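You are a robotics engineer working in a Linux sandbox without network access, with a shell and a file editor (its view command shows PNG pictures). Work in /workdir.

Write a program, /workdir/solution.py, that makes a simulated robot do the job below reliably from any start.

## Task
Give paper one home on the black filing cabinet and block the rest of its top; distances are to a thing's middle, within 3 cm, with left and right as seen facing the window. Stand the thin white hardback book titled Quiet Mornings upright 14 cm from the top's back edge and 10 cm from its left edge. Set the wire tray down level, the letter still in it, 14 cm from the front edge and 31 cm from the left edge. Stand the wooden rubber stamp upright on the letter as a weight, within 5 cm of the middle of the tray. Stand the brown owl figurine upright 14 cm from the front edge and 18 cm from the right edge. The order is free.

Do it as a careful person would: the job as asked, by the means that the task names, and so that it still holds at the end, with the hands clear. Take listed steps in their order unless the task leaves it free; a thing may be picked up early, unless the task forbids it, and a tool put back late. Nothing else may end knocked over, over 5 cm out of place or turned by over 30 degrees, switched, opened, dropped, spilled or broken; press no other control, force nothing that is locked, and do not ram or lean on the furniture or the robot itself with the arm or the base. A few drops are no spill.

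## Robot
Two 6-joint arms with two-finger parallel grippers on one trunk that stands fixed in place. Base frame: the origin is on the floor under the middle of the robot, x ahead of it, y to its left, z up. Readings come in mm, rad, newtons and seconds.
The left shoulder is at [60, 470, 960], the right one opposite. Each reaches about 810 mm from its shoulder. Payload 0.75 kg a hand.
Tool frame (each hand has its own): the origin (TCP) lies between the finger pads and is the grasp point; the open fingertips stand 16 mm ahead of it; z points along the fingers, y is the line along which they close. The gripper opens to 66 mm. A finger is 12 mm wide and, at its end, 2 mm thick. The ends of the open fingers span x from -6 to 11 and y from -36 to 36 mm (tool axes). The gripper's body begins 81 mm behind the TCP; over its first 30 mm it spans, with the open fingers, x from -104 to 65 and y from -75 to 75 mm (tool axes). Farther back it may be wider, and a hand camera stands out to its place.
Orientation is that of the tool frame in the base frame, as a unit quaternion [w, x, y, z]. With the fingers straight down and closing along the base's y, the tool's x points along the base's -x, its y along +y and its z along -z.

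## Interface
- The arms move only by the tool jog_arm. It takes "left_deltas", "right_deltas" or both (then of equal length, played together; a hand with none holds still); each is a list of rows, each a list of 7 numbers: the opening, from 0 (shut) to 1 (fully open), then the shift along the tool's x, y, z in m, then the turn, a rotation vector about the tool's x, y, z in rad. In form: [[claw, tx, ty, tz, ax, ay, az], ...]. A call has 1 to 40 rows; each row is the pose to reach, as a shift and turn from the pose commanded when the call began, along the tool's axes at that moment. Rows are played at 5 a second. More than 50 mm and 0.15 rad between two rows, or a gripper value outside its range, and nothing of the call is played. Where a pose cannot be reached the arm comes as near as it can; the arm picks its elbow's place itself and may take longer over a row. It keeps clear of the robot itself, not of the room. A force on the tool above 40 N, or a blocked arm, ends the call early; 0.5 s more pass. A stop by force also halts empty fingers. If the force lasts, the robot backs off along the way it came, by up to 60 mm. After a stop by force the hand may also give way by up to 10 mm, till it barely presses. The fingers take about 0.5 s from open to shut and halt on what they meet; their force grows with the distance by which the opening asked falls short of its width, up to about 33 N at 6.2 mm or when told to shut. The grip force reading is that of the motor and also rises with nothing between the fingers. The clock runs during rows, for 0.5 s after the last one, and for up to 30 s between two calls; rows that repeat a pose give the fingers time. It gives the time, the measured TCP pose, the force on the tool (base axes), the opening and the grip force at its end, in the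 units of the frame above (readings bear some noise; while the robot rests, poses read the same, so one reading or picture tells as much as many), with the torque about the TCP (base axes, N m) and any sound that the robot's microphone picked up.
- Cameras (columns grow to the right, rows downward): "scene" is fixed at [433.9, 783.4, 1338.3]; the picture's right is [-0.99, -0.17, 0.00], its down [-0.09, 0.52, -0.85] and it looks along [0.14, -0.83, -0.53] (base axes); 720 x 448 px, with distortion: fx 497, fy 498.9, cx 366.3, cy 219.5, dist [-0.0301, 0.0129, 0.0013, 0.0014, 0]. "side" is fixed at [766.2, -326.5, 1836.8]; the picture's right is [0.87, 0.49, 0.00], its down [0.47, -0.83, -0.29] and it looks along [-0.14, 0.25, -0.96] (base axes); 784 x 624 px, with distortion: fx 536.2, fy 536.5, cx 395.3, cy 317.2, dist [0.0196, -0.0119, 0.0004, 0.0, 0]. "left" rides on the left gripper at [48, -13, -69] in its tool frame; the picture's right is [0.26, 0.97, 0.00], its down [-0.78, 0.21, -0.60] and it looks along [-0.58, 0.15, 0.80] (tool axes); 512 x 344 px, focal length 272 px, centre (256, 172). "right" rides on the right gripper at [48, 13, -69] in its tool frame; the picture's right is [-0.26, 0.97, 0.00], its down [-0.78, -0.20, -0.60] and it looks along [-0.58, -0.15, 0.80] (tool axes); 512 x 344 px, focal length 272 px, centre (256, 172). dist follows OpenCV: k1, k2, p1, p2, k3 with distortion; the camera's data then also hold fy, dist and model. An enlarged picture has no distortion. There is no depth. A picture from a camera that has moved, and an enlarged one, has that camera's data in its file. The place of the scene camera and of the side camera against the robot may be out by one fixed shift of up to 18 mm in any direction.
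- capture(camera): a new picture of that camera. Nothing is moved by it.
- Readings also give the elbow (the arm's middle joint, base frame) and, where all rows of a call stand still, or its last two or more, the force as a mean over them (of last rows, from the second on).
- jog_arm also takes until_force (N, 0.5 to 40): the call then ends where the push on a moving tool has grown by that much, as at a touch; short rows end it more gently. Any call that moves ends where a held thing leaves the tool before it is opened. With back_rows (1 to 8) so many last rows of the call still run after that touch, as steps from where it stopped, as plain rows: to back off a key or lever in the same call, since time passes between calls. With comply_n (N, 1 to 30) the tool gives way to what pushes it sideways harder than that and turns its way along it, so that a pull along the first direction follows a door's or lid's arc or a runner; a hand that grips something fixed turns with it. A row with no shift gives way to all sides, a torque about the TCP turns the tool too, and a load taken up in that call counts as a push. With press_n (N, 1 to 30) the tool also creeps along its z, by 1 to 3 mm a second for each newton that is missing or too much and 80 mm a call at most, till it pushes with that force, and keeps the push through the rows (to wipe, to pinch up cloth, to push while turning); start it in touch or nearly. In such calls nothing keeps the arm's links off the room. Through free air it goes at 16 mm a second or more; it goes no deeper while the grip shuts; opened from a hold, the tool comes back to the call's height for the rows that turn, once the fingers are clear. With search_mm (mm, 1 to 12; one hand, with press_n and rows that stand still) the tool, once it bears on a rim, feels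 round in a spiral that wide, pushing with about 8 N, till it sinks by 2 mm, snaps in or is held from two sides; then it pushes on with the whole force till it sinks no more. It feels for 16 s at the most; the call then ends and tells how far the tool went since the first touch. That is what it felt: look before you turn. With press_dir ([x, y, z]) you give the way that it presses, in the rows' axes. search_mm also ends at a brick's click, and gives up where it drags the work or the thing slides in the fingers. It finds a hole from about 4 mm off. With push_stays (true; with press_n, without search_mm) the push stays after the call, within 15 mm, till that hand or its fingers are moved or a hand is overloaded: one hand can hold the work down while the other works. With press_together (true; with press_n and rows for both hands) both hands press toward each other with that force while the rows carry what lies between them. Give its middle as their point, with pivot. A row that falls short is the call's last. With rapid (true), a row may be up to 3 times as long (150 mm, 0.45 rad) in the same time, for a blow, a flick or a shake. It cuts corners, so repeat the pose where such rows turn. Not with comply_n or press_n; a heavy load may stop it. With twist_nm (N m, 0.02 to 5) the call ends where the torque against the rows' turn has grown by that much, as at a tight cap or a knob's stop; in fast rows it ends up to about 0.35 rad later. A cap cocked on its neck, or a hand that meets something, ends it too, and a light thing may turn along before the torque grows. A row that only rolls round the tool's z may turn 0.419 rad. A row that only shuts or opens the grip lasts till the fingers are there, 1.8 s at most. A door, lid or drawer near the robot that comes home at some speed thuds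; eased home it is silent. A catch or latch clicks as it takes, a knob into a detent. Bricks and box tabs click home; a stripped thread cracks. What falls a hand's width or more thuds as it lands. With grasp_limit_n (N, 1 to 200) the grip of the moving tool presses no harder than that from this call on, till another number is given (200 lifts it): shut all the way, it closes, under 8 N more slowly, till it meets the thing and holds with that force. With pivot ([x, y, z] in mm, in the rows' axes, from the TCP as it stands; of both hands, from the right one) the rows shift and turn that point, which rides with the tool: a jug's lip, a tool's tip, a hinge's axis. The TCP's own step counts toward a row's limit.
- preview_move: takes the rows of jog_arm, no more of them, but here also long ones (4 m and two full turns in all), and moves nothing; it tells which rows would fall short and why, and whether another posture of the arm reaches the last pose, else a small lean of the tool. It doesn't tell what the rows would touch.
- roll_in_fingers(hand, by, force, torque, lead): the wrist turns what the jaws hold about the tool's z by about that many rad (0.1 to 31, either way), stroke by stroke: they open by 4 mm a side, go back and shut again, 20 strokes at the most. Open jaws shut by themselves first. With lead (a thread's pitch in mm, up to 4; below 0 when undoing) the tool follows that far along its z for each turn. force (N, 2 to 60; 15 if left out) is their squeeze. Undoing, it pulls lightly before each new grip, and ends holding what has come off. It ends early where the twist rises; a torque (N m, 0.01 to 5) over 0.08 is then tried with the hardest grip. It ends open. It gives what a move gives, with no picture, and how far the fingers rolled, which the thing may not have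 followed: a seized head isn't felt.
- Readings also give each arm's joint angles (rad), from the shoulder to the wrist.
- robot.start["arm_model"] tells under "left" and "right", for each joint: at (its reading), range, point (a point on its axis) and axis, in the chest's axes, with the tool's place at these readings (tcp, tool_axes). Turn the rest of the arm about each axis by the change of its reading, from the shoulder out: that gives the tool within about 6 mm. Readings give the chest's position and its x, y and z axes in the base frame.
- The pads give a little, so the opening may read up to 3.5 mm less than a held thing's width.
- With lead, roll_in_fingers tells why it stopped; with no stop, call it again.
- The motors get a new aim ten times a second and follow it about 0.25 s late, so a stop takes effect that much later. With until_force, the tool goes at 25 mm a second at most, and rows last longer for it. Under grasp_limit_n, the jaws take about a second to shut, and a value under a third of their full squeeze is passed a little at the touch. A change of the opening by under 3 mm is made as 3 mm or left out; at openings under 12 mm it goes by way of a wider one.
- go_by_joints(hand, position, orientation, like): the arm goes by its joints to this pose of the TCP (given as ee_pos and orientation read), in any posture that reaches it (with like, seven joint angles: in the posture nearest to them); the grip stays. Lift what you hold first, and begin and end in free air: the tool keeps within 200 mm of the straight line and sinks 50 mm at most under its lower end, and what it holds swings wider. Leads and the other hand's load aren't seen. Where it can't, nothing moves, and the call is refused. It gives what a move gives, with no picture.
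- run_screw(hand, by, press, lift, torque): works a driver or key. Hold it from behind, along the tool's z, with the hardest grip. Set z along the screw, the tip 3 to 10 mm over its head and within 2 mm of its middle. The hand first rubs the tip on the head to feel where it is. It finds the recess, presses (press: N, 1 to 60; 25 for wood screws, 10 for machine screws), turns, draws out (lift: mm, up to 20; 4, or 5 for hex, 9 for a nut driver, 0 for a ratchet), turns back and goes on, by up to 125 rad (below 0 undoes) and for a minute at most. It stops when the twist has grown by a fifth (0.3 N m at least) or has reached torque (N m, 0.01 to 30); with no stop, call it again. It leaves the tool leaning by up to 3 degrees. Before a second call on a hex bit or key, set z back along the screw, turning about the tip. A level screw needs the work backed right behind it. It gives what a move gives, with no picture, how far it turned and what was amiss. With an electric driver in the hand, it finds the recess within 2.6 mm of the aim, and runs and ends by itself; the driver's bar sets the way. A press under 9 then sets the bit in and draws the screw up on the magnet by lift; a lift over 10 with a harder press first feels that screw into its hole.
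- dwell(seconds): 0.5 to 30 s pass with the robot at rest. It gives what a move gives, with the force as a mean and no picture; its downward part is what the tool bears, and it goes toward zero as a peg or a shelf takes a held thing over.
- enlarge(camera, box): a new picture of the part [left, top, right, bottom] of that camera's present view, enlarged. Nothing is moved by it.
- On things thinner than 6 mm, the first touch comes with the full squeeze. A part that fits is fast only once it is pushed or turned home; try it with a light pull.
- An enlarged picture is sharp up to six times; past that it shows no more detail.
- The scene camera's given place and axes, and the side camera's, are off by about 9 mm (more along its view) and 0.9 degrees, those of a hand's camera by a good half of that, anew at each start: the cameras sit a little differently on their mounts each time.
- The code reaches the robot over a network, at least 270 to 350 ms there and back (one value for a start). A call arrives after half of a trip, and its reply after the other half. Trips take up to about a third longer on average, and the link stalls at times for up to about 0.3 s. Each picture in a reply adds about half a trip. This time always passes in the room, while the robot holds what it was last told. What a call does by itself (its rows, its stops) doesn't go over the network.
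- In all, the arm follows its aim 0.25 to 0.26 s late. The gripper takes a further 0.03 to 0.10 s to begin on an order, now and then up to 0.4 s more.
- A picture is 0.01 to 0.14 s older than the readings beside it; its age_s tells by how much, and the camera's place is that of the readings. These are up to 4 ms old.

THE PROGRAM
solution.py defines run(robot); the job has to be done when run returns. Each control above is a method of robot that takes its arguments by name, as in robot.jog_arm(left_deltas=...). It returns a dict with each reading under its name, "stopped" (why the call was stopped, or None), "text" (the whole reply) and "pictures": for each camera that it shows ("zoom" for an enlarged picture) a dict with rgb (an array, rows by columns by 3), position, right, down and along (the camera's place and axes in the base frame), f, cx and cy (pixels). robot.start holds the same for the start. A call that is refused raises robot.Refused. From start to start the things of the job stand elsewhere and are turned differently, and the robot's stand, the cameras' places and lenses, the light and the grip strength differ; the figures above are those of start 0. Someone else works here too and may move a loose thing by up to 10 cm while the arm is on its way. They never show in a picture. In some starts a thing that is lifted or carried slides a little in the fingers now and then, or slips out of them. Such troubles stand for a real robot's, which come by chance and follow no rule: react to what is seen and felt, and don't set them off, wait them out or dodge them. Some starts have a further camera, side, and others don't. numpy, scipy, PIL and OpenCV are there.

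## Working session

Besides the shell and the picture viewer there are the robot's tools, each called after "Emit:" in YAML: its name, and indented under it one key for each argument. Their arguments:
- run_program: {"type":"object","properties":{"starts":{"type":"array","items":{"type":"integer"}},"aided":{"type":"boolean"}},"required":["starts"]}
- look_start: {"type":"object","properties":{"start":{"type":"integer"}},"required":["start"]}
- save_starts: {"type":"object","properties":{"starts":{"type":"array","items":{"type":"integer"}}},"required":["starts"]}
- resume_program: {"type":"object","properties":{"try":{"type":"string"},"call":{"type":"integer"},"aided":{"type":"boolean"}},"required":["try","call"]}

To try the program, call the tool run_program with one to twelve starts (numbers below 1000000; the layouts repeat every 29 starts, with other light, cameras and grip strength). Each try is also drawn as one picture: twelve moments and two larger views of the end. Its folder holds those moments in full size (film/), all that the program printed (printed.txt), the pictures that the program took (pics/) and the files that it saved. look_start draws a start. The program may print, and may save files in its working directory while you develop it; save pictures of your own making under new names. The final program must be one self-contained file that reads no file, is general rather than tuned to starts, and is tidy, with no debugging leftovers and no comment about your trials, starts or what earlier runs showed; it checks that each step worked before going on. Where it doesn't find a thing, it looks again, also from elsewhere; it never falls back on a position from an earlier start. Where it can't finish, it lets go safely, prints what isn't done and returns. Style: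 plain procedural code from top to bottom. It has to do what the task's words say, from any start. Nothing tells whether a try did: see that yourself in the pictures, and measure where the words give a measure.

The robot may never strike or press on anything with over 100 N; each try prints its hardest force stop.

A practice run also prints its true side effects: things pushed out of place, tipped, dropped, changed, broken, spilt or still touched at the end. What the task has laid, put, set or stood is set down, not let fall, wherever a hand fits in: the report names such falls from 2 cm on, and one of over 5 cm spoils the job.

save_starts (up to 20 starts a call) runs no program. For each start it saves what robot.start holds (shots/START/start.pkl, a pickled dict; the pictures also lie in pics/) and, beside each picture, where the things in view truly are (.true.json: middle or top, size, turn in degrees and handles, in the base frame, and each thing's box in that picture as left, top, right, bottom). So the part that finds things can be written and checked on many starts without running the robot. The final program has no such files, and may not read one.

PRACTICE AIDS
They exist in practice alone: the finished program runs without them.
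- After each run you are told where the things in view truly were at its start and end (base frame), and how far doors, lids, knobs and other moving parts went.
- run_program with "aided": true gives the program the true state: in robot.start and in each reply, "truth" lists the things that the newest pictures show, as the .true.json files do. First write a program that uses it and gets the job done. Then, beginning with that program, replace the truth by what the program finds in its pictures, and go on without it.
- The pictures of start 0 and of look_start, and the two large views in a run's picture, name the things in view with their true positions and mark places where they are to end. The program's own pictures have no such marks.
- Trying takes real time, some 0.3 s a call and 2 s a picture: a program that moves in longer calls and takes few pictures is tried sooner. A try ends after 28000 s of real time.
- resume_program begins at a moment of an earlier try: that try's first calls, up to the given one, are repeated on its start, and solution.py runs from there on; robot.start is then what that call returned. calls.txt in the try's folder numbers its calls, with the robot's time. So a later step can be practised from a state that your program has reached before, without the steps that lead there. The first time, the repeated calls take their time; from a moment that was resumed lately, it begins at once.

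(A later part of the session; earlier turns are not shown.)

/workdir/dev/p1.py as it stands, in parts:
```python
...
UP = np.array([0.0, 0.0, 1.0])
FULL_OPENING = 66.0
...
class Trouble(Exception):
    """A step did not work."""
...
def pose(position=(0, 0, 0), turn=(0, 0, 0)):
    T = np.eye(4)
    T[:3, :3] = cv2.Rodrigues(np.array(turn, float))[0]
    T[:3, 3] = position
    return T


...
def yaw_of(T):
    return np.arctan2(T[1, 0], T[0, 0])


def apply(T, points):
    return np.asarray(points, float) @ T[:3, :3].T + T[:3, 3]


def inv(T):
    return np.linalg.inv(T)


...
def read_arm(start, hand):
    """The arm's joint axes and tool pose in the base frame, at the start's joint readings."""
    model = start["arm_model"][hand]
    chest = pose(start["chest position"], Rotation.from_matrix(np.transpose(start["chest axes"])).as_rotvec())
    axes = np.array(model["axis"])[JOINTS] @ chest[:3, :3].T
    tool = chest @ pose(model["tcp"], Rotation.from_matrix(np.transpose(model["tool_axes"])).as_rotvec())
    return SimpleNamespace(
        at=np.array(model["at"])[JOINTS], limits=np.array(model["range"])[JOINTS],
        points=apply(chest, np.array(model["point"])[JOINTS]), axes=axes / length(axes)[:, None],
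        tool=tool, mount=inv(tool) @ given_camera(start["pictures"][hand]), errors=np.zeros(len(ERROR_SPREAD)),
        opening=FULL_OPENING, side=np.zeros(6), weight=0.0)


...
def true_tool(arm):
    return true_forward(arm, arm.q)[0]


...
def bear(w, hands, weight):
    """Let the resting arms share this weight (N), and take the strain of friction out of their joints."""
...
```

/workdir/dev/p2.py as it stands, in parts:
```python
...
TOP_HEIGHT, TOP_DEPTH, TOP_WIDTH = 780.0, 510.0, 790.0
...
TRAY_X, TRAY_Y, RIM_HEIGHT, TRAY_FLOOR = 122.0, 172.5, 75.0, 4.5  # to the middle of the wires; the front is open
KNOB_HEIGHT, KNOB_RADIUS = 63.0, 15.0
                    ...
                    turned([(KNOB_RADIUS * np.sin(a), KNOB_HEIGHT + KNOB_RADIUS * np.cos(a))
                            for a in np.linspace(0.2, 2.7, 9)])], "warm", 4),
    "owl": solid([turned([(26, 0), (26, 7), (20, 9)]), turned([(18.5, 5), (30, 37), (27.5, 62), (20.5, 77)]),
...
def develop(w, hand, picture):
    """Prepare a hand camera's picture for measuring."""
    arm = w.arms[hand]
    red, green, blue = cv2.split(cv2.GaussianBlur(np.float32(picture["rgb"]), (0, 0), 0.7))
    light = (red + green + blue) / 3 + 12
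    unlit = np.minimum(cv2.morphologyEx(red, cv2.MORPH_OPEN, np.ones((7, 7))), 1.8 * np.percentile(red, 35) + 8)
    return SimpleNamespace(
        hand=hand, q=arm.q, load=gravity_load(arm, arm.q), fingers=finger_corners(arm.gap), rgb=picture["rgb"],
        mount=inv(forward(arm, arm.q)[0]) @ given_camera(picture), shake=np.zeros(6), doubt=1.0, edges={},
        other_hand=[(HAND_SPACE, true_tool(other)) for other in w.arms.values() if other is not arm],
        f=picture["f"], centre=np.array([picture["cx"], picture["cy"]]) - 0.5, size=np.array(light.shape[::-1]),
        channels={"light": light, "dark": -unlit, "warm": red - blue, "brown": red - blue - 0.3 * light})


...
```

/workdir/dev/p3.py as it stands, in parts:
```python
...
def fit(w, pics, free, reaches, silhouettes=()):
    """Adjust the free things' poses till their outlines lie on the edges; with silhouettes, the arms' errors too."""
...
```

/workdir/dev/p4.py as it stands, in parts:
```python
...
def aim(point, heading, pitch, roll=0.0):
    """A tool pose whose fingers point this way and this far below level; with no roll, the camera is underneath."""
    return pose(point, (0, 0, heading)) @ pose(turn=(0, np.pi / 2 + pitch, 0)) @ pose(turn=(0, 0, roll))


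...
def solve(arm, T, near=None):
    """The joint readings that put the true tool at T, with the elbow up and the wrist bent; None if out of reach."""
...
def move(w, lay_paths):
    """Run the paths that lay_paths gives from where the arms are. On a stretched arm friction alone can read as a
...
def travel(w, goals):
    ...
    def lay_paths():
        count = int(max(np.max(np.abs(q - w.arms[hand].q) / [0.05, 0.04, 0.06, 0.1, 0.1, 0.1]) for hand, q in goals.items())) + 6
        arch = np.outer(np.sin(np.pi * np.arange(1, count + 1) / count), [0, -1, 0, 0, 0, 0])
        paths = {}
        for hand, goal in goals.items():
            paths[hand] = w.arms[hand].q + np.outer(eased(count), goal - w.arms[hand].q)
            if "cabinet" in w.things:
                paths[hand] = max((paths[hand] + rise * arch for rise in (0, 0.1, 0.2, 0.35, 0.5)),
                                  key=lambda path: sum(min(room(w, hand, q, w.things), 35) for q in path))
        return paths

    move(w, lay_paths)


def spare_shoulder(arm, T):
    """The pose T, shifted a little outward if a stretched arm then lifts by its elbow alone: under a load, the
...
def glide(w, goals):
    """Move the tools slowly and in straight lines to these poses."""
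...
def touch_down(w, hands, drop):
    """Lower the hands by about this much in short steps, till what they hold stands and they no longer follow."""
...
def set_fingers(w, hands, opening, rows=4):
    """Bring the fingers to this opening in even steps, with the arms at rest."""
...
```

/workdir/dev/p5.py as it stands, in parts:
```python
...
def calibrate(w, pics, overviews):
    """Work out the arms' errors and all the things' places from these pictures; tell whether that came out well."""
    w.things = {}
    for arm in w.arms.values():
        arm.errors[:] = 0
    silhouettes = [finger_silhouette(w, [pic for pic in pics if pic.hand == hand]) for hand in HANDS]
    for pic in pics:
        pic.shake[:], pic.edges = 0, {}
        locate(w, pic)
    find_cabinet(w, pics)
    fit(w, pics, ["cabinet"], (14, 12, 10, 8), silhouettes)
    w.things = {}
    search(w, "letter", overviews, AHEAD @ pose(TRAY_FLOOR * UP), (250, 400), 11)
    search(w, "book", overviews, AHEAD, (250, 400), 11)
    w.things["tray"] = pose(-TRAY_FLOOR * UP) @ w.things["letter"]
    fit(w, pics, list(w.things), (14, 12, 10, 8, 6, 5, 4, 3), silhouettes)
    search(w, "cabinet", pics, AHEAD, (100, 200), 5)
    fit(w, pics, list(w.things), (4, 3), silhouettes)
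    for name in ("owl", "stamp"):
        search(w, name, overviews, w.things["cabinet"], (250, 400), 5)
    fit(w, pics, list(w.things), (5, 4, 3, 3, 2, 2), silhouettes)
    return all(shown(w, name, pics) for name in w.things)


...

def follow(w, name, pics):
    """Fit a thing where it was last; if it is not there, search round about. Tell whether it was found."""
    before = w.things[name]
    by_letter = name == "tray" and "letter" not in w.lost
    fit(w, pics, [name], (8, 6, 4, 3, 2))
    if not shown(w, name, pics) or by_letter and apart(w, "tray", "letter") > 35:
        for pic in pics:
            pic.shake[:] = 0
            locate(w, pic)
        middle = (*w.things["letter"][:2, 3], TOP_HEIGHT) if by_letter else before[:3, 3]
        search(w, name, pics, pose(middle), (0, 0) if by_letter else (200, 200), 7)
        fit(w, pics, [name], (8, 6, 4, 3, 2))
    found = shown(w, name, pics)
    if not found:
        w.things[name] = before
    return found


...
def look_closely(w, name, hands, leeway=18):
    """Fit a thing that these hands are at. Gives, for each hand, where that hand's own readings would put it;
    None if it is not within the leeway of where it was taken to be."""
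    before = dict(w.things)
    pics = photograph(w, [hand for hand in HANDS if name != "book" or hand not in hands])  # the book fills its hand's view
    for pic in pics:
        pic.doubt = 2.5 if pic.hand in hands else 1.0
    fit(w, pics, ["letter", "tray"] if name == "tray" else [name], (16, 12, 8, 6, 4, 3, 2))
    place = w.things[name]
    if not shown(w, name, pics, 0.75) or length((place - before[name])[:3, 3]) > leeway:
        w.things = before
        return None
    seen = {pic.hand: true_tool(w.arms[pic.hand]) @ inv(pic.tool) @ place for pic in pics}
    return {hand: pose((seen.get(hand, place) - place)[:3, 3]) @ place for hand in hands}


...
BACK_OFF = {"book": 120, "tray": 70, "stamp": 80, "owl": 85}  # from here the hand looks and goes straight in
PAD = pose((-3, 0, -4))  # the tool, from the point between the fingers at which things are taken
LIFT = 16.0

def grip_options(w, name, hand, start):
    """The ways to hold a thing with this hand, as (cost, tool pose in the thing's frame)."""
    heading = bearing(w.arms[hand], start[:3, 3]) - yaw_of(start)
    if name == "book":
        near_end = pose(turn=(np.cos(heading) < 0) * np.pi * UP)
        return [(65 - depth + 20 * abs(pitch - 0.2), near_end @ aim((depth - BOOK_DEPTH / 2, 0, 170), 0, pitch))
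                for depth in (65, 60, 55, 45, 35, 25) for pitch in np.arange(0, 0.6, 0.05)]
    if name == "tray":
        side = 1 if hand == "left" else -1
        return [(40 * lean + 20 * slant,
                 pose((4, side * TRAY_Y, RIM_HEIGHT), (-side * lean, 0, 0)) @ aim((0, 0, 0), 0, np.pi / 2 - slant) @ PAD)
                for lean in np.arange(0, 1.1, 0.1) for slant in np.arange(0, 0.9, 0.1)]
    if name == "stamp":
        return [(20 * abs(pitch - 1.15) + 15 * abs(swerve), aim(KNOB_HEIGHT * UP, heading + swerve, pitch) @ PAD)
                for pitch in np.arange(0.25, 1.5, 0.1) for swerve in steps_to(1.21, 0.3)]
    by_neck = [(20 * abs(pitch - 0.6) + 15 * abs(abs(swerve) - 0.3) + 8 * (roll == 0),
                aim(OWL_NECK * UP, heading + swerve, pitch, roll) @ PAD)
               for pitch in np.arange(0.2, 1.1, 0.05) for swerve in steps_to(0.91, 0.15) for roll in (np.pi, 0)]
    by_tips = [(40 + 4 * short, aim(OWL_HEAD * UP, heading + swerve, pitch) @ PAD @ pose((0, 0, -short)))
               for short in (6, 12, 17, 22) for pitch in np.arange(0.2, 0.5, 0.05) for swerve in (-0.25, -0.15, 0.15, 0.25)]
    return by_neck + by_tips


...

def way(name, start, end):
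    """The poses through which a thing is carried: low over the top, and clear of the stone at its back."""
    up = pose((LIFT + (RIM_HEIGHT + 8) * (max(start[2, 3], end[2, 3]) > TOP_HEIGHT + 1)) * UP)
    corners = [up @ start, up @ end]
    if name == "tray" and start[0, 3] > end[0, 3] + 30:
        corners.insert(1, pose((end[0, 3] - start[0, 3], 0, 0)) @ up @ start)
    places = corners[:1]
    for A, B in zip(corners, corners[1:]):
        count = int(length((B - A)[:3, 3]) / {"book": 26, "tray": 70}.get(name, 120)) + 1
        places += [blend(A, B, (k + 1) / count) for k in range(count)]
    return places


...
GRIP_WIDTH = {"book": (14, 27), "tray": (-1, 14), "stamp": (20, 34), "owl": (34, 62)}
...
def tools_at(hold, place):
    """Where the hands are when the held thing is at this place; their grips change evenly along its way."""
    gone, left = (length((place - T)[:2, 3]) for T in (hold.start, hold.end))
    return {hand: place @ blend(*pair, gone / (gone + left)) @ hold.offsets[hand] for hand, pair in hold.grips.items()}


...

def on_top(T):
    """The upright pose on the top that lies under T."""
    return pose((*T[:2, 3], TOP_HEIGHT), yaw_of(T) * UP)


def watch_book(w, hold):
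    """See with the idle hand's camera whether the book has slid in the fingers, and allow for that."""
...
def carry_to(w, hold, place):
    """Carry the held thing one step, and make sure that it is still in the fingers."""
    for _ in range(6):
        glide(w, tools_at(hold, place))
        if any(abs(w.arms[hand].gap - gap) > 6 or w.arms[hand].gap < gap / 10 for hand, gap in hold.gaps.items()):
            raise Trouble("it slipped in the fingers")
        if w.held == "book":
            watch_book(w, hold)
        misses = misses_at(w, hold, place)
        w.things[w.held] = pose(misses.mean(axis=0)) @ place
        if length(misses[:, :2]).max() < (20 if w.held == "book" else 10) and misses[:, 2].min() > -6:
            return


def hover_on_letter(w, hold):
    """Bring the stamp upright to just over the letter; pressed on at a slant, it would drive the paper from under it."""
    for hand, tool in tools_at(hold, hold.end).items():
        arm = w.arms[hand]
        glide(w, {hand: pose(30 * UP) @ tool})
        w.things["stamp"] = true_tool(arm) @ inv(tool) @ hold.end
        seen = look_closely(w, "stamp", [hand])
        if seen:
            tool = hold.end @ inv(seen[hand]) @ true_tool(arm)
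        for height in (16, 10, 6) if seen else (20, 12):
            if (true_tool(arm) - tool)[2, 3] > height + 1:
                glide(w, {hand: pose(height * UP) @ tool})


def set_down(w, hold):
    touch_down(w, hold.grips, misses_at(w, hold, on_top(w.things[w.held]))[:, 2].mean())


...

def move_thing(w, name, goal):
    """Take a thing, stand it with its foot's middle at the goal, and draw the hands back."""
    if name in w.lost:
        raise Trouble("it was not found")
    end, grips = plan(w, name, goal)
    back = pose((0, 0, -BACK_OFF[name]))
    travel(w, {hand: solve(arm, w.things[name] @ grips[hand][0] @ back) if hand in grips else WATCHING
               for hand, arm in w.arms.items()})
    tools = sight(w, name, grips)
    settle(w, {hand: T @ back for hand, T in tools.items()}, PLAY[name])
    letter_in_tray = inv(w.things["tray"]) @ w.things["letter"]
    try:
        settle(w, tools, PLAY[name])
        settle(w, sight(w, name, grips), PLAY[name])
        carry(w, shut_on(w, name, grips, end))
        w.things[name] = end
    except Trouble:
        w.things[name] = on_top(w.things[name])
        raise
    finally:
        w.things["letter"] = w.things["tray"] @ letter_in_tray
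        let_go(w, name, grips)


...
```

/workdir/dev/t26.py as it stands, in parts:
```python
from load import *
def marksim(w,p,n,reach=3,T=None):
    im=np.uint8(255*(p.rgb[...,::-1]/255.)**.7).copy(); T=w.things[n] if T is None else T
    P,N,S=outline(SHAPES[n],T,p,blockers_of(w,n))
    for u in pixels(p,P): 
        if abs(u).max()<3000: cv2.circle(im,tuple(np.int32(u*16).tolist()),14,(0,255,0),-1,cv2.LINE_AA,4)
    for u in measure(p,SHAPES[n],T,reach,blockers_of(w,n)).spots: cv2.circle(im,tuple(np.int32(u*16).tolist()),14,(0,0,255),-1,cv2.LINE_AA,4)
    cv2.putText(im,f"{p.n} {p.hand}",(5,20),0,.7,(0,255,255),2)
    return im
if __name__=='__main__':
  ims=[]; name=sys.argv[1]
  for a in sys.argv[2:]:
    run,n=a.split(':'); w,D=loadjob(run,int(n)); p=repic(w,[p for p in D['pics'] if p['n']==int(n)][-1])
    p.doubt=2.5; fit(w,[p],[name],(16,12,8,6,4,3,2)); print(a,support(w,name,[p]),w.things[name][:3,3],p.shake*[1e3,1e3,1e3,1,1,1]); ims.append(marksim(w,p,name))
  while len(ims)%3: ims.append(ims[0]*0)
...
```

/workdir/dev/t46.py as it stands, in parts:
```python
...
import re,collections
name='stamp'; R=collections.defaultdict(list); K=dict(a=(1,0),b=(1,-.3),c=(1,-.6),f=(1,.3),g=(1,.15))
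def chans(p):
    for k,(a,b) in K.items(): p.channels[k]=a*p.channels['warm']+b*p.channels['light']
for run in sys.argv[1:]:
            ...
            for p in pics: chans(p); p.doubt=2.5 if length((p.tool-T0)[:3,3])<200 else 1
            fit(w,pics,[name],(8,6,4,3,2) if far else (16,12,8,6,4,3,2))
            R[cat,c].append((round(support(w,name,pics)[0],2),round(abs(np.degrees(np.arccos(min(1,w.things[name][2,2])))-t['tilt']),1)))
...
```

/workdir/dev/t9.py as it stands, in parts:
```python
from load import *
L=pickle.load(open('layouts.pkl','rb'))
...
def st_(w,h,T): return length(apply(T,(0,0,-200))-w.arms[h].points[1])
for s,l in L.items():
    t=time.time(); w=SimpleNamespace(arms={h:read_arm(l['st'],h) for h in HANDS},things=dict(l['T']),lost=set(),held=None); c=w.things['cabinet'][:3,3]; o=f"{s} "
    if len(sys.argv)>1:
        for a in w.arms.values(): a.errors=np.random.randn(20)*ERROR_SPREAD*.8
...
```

View /workdir/view/a.png

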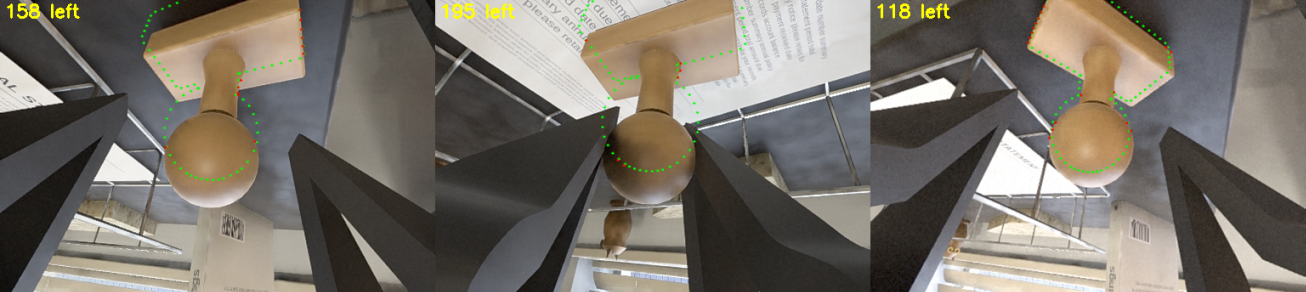

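```bash
cd /workdir/dev; python3 - <<'E'
s=open('t46.py').read()
s=s.replace("K=dict(a=(1,0),b=(1,-.3),c=(1,-.6),f=(1,.3),g=(1,.15))","K=dict(a=(0,0),b=(110,.6),c=(140,.6),d=(140,.9),e=(165,.9))")
s=s.replace("a*p.channels['warm']+b*p.channels['light']","p.channels['warm']-b*np.maximum(p.channels['light']-a,0)")
s=s.replace("(16,12,8,6,4,3,2)","(32,24,16,12,8,6,4,3,2)")
open('t46.py','w').write(s)
E
python3 t46.py 019_start55 019_start41 019_start32 019_start45 019_start42 019_start39 019_start43 019_start31 018_start1 018_start4 018_start7 018_start9 018_start18 018_start24 018_start26 018_start3
```

```text
('far_letter', 'a') 26 [0.72 0.74 0.75 0.77 0.77 0.78] med 0.82 
('far_letter', 'b') 26 [0.82 0.84 0.89 0.9  0.9  0.92] med 0.94 
('far_letter', 'c') 26 [0.83 0.85 0.9  0.91 0.91 0.92] med 0.94 
('far_letter', 'd') 26 [0.87 0.93 0.93 0.93 0.94 0.94] med 0.96 
('far_letter', 'e') 26 [0.79 0.82 0.86 0.88 0.88 0.89] med 0.93 
('far_top', 'a') 26 [0.82 0.83 0.86 0.86 0.86 0.87] med 0.96 
('far_top', 'b') 26 [0.77 0.79 0.83 0.83 0.85 0.86] med 0.93 
('far_top', 'c') 26 [0.81 0.82 0.86 0.86 0.86 0.86] med 0.95 
('far_top', 'd') 26 [0.8  0.82 0.85 0.86 0.86 0.87] med 0.95 
('far_top', 'e') 26 [0.83 0.83 0.86 0.86 0.86 0.87] med 0.96 
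('near_held', 'a') 16 [0.49 0.6  0.61 0.63 0.68 0.68] med 0.73 [1.3 1.3 1.4 1.9 4. ]
('near_held', 'b') 16 [0.52 0.67 0.68 0.68 0.72 0.72] med 0.77 [0.9 1.1 1.3 1.4 3.8]
('near_held', 'c') 16 [0.68 0.68 0.68 0.72 0.72 0.73] med 0.78 [0.8 1.1 1.1 1.1 1.2]
('near_held', 'd') 16 [0.72 0.72 0.76 0.78 0.78 0.8 ] med 0.83 [0.8 0.9 1.1 1.2 1.2]
('near_held', 'e') 16 [0.53 0.7  0.7  0.72 0.77 0.78] med 0.81 [0.7 0.8 0.9 1.1 4.4]
('near_top', 'a') 50 [0.59 0.68 0.68 0.76 0.77 0.78] med 0.92 
('near_top', 'b') 50 [0.55 0.65 0.73 0.74 0.74 0.75] med 0.87 
('near_top', 'c') 50 [0.57 0.64 0.7  0.75 0.75 0.76] med 0.91 
('near_top', 'd') 50 [0.55 0.65 0.71 0.74 0.75 0.76] med 0.91 
('near_top', 'e') 50 [0.64 0.71 0.73 0.75 0.75 0.77] med 0.90 
```

```bash
cd /workdir/dev; python3 - <<'E'
def sub(f,a,b):
    s=open(f).read(); assert s.count(a)==1,(f,a,s.count(a)); open(f,'w').write(s.replace(a,b))
sub('p2.py','])], "warm", 4),','])], "wood", 4),')
sub('p2.py','''channels={"light": light, "dark": -unlit, "warm": red - blue, "brown": red - blue - 0.3 * light})''','''channels={"light": light, "dark": -unlit, "brown": red - blue - 0.3 * light,
                  "wood": red - blue - 0.9 * np.maximum(light - 140, 0)})''')
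sub('p1.py','opening=FULL_OPENING, side=np.zeros(6), weight=0.0)','shake=np.zeros(6), opening=FULL_OPENING, side=np.zeros(6), weight=0.0)')
sub('p2.py','shake=np.zeros(6), doubt=1.0','shake=arm.shake.copy(), doubt=1.0')
sub('p4.py','''        return paths

    move(w, lay_paths)
''','''        return paths

    for hand in goals:
        w.arms[hand].shake = np.zeros(6)
    move(w, lay_paths)
''')
sub('p5.py','''    fit(w, pics, ["letter", "tray"] if name == "tray" else [name], (16, 12, 8, 6, 4, 3, 2))
''','''    reaches = (28, 20, 16, 12, 8, 6, 4, 3, 2) if name in ("stamp", "owl") else (16, 12, 8, 6, 4, 3, 2)
    fit(w, pics, ["letter", "tray"] if name == "tray" else [name], reaches)
''')
sub('p5.py','''    seen = {pic.hand: true_tool''','''    for pic in pics:
        w.arms[pic.hand].shake = pic.shake
    seen = {pic.hand: true_tool''')
sub('p5.py','''def follow(w, name, pics):''','''def at_rest(w, name, T):
    """The upright pose under T in which a thing stands on the top, or the stamp on the letter."""
    x, y, _ = np.abs(apply(inv(w.things["tray"]), T[:3, 3]))
    in_tray = name == "letter" or name == "stamp" and x < TRAY_X and y < TRAY_Y
    return pose((*T[:2, 3], TOP_HEIGHT + TRAY_FLOOR * in_tray), yaw_of(T) * UP)


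def follow(w, name, pics):''')
sub('p5.py','''(0, 0) if by_letter else (200, 200), 7)
''','''(0, 0) if by_letter else (200, 200), 7)
        w.things[name] = at_rest(w, name, w.things[name])
''')
sub('p5.py','''def on_top(T):
    """The upright pose on the top that lies under T."""
    return pose((*T[:2, 3], TOP_HEIGHT), yaw_of(T) * UP)


''','''def holding(w, hold):
    """The hands that still have the thing between their fingers."""
    return [hand for hand, gap in hold.gaps.items() if w.arms[hand].gap >= max(GRIP_WIDTH[w.held][0], gap / 10)]


''')
sub('p5.py','''        if any(abs(w.arms[hand].gap - gap) > 6 or w.arms[hand].gap < gap / 10 for hand, gap in hold.gaps.items()):
            raise Trouble("it slipped in the fingers")
''','''        if len(holding(w, hold)) < len(hold.grips):
            raise Trouble("it slipped from the fingers")
''')
sub('p5.py','''        if seen:
            tool = hold.end @ inv(seen[hand]) @ true_tool(arm)
        for height in (16, 10, 6) if seen else (20, 12):
''','''        righted = hold.end @ inv(seen[hand]) @ true_tool(arm) if seen else None
        sure = seen and all(solve(arm, pose(height * UP) @ righted, arm.q) is not None for height in (30, 6))
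        tool = righted if sure else tool
        for height in (16, 10, 6) if sure else (20, 12):
''')
s=open('p5.py').read()
a,b=s.index('def set_down('),s.index('def move_thing(')
s=s[:a]+'''def set_down(w, hold, hands):
    tools = tools_at(hold, at_rest(w, w.held, w.things[w.held]))
    touch_down(w, hands, np.mean([(true_tool(w.arms[hand]) - tools[hand])[2, 3] for hand in hands]))


def carry(w, hold):
    """Take the held thing to the end of its way and set it down; if that fails, set it down where that is safe."""
    places = way(w.held, hold.start, hold.end)
    try:
        for place in places:
            carry_to(w, hold, place)
        if on_letter(hold.end):
            hover_on_letter(w, hold)
        else:
            set_down(w, hold, hold.grips)
    except Trouble:
        if holding(w, hold):
            if w.things[w.held][2, 3] > TOP_HEIGHT + RIM_HEIGHT:  # it may be over the tray's wall
                glide(w, tools_at(hold, places[0]))
                w.things[w.held] = places[0]
            set_down(w, hold, holding(w, hold))
        raise


def let_go(w, name, hands):
    """Open the hands and draw them back. Shut fingers may be right beside a thing, so they first open only part way."""
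    w.held = None
    bear(w, hands, 0.0)
    set_fingers(w, hands, FULL_OPENING if all(w.arms[hand].gap > 14 for hand in hands) else 30.0, 8)
    try:
        glide(w, {hand: true_tool(w.arms[hand]) @ pose((0, 0, -BACK_OFF[name])) for hand in hands})
    finally:
        set_fingers(w, hands, FULL_OPENING)


'''+s[b:]
open('p5.py','w').write(s)
sub('p5.py','w.things[name] = on_top(w.things[name])','w.things[name] = at_rest(w, name, w.things[name])')
sub('p5.py','''def way(name, start, end):
    """The poses through which a thing is carried: low over the top, and clear of the stone at its back."""
    up = pose((LIFT + (RIM_HEIGHT + 8) * (max(start[2, 3], end[2, 3]) > TOP_HEIGHT + 1)) * UP)
''','''def on_letter(T):
    return T[2, 3] > TOP_HEIGHT + TRAY_FLOOR / 2


def way(name, start, end):
    """The poses through which a thing is carried: low, but over the tray's wall and clear of the stone at the back."""
    up = pose((LIFT + (RIM_HEIGHT + 8) * (on_letter(start) != on_letter(end))) * UP)
''')
sub('p5.py','''PAD = pose((-3, 0, -4))  # the tool, from the point between the fingers at which things are taken
''','''PAD = pose((-3, 0, -4))  # the tool, from the point between the fingers at which a thing is taken
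DEEP = pose((-1.5, 0, 4))  # the same for a wire or knob, which needs room to slide without leaving the fingers
''')
sub('p5.py','np.pi / 2 - slant) @ PAD)','np.pi / 2 - slant) @ DEEP)')
sub('p5.py','aim(KNOB_HEIGHT * UP, heading + swerve, pitch) @ PAD)','aim(KNOB_HEIGHT * UP, heading + swerve, pitch) @ DEEP)')
sub('t9.py','for s,l in L.items():\n','for s,l in L.items():\n    if len(sys.argv)>2 and str(s) not in sys.argv[2:]: continue\n')
sub('t9.py','if len(sys.argv)>1:','if len(sys.argv)>1 and sys.argv[1]=="1":')
E
sh build.sh dbg.py; python3 t9.py 0 0 13 12 26 10 14 24 9 16 25 | cut -c1-150
```

```text
0 | bo 20 d45 l p11d 559 564 | tr l p40d 591 544 r p90d 488 555 | st l p66d 444 558 | ow r p34u 508 351  11
9 | bo 23 d45 l p11d 520 533 | tr l p42d 567 501 r p90d 397 547 | st l p66d 321 530 | ow r p29u 569 347  10
10 | bo 20 d45 l p11d 559 565 | tr l p65d 567 544 r p90d 473 555 | st l p66d 355 566 | ow r p14d 567 331  15
12 | bo 23 d45 l p11d 554 563 | tr l p58d 569 529 r p90d 407 517 | st l p66d 474 560 | ow r p29u 576 278  13
13 | bo 20 d45 l p11d 530 540 | tr l p40d 582 522 r p90d 486 558 | st l p66d 355 528 | ow r p11d 568 382  15
14 | bo 20 d45 l p11d 559 565 | tr l p61d 568 544 r p90d 516 555 | st l p66d 337 566 | ow r p34u 511 352  11
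16 | bo 23 d45 l p11d 520 533 | tr l p42d 571 501 r p90d 407 547 | st l p72d 307 547 | ow r p14d 581 343  13
24 | bo 23 d45 l p11d 520 533 | tr l p32d 565 502 r p90d 400 547 | st l p66d 458 524 | ow r p34u 547 307  10
25 | bo 20 d45 l p11d 559 565 | tr l p67d 570 544 r p90d 480 555 | st l p60d 494 549 | ow r p34u 523 351  11
26 | bo 23 d45 l p11d 555 563 | tr l p45d 568 529 r p90d 444 517 | st l p66d 316 560 | ow r p14d 572 324  14
```

```bash
cd /workdir; ls dev; wc -l dev/p*.py solution.py
```

```text
build.sh
cal.py
cal_true.pkl
campose.pkl
dbg.py
e4.py
e5.py
e6.py
e7.py
exp1.py
exp2.py
exp3.py
fing.py
g1.py
g2.py
gt.py
kin.py
lay.py
layouts.pkl
lg.sh
load.py
o1
o2
old3
old4
p1.py
p2.py
p3.py
p4.py
p5.py
resume.py
show.py
sil.pkl
t0.py
t1.py
t10.py
t11.py
t12.py
t13.py
t14.py
t15.py
t16.py
t2.py
t20.py
t21.py
t22.py
t23.py
t24.py
t25.py
t26.py
t27.py
t28.py
t29.py
t3.py
t30.py
t31.py
t32.py
t4.py
t40.py
t41.py
t42.py
t43.py
t44.py
t45.py
t46.py
t5.py
t6.py
t7.py
t8.py
t9.py
vis.py
   197 dev/p1.py
   237 dev/p2.py
   150 dev/p3.py
   163 dev/p4.py
   421 dev/p5.py
  1226 solution.py
  2394 total
```

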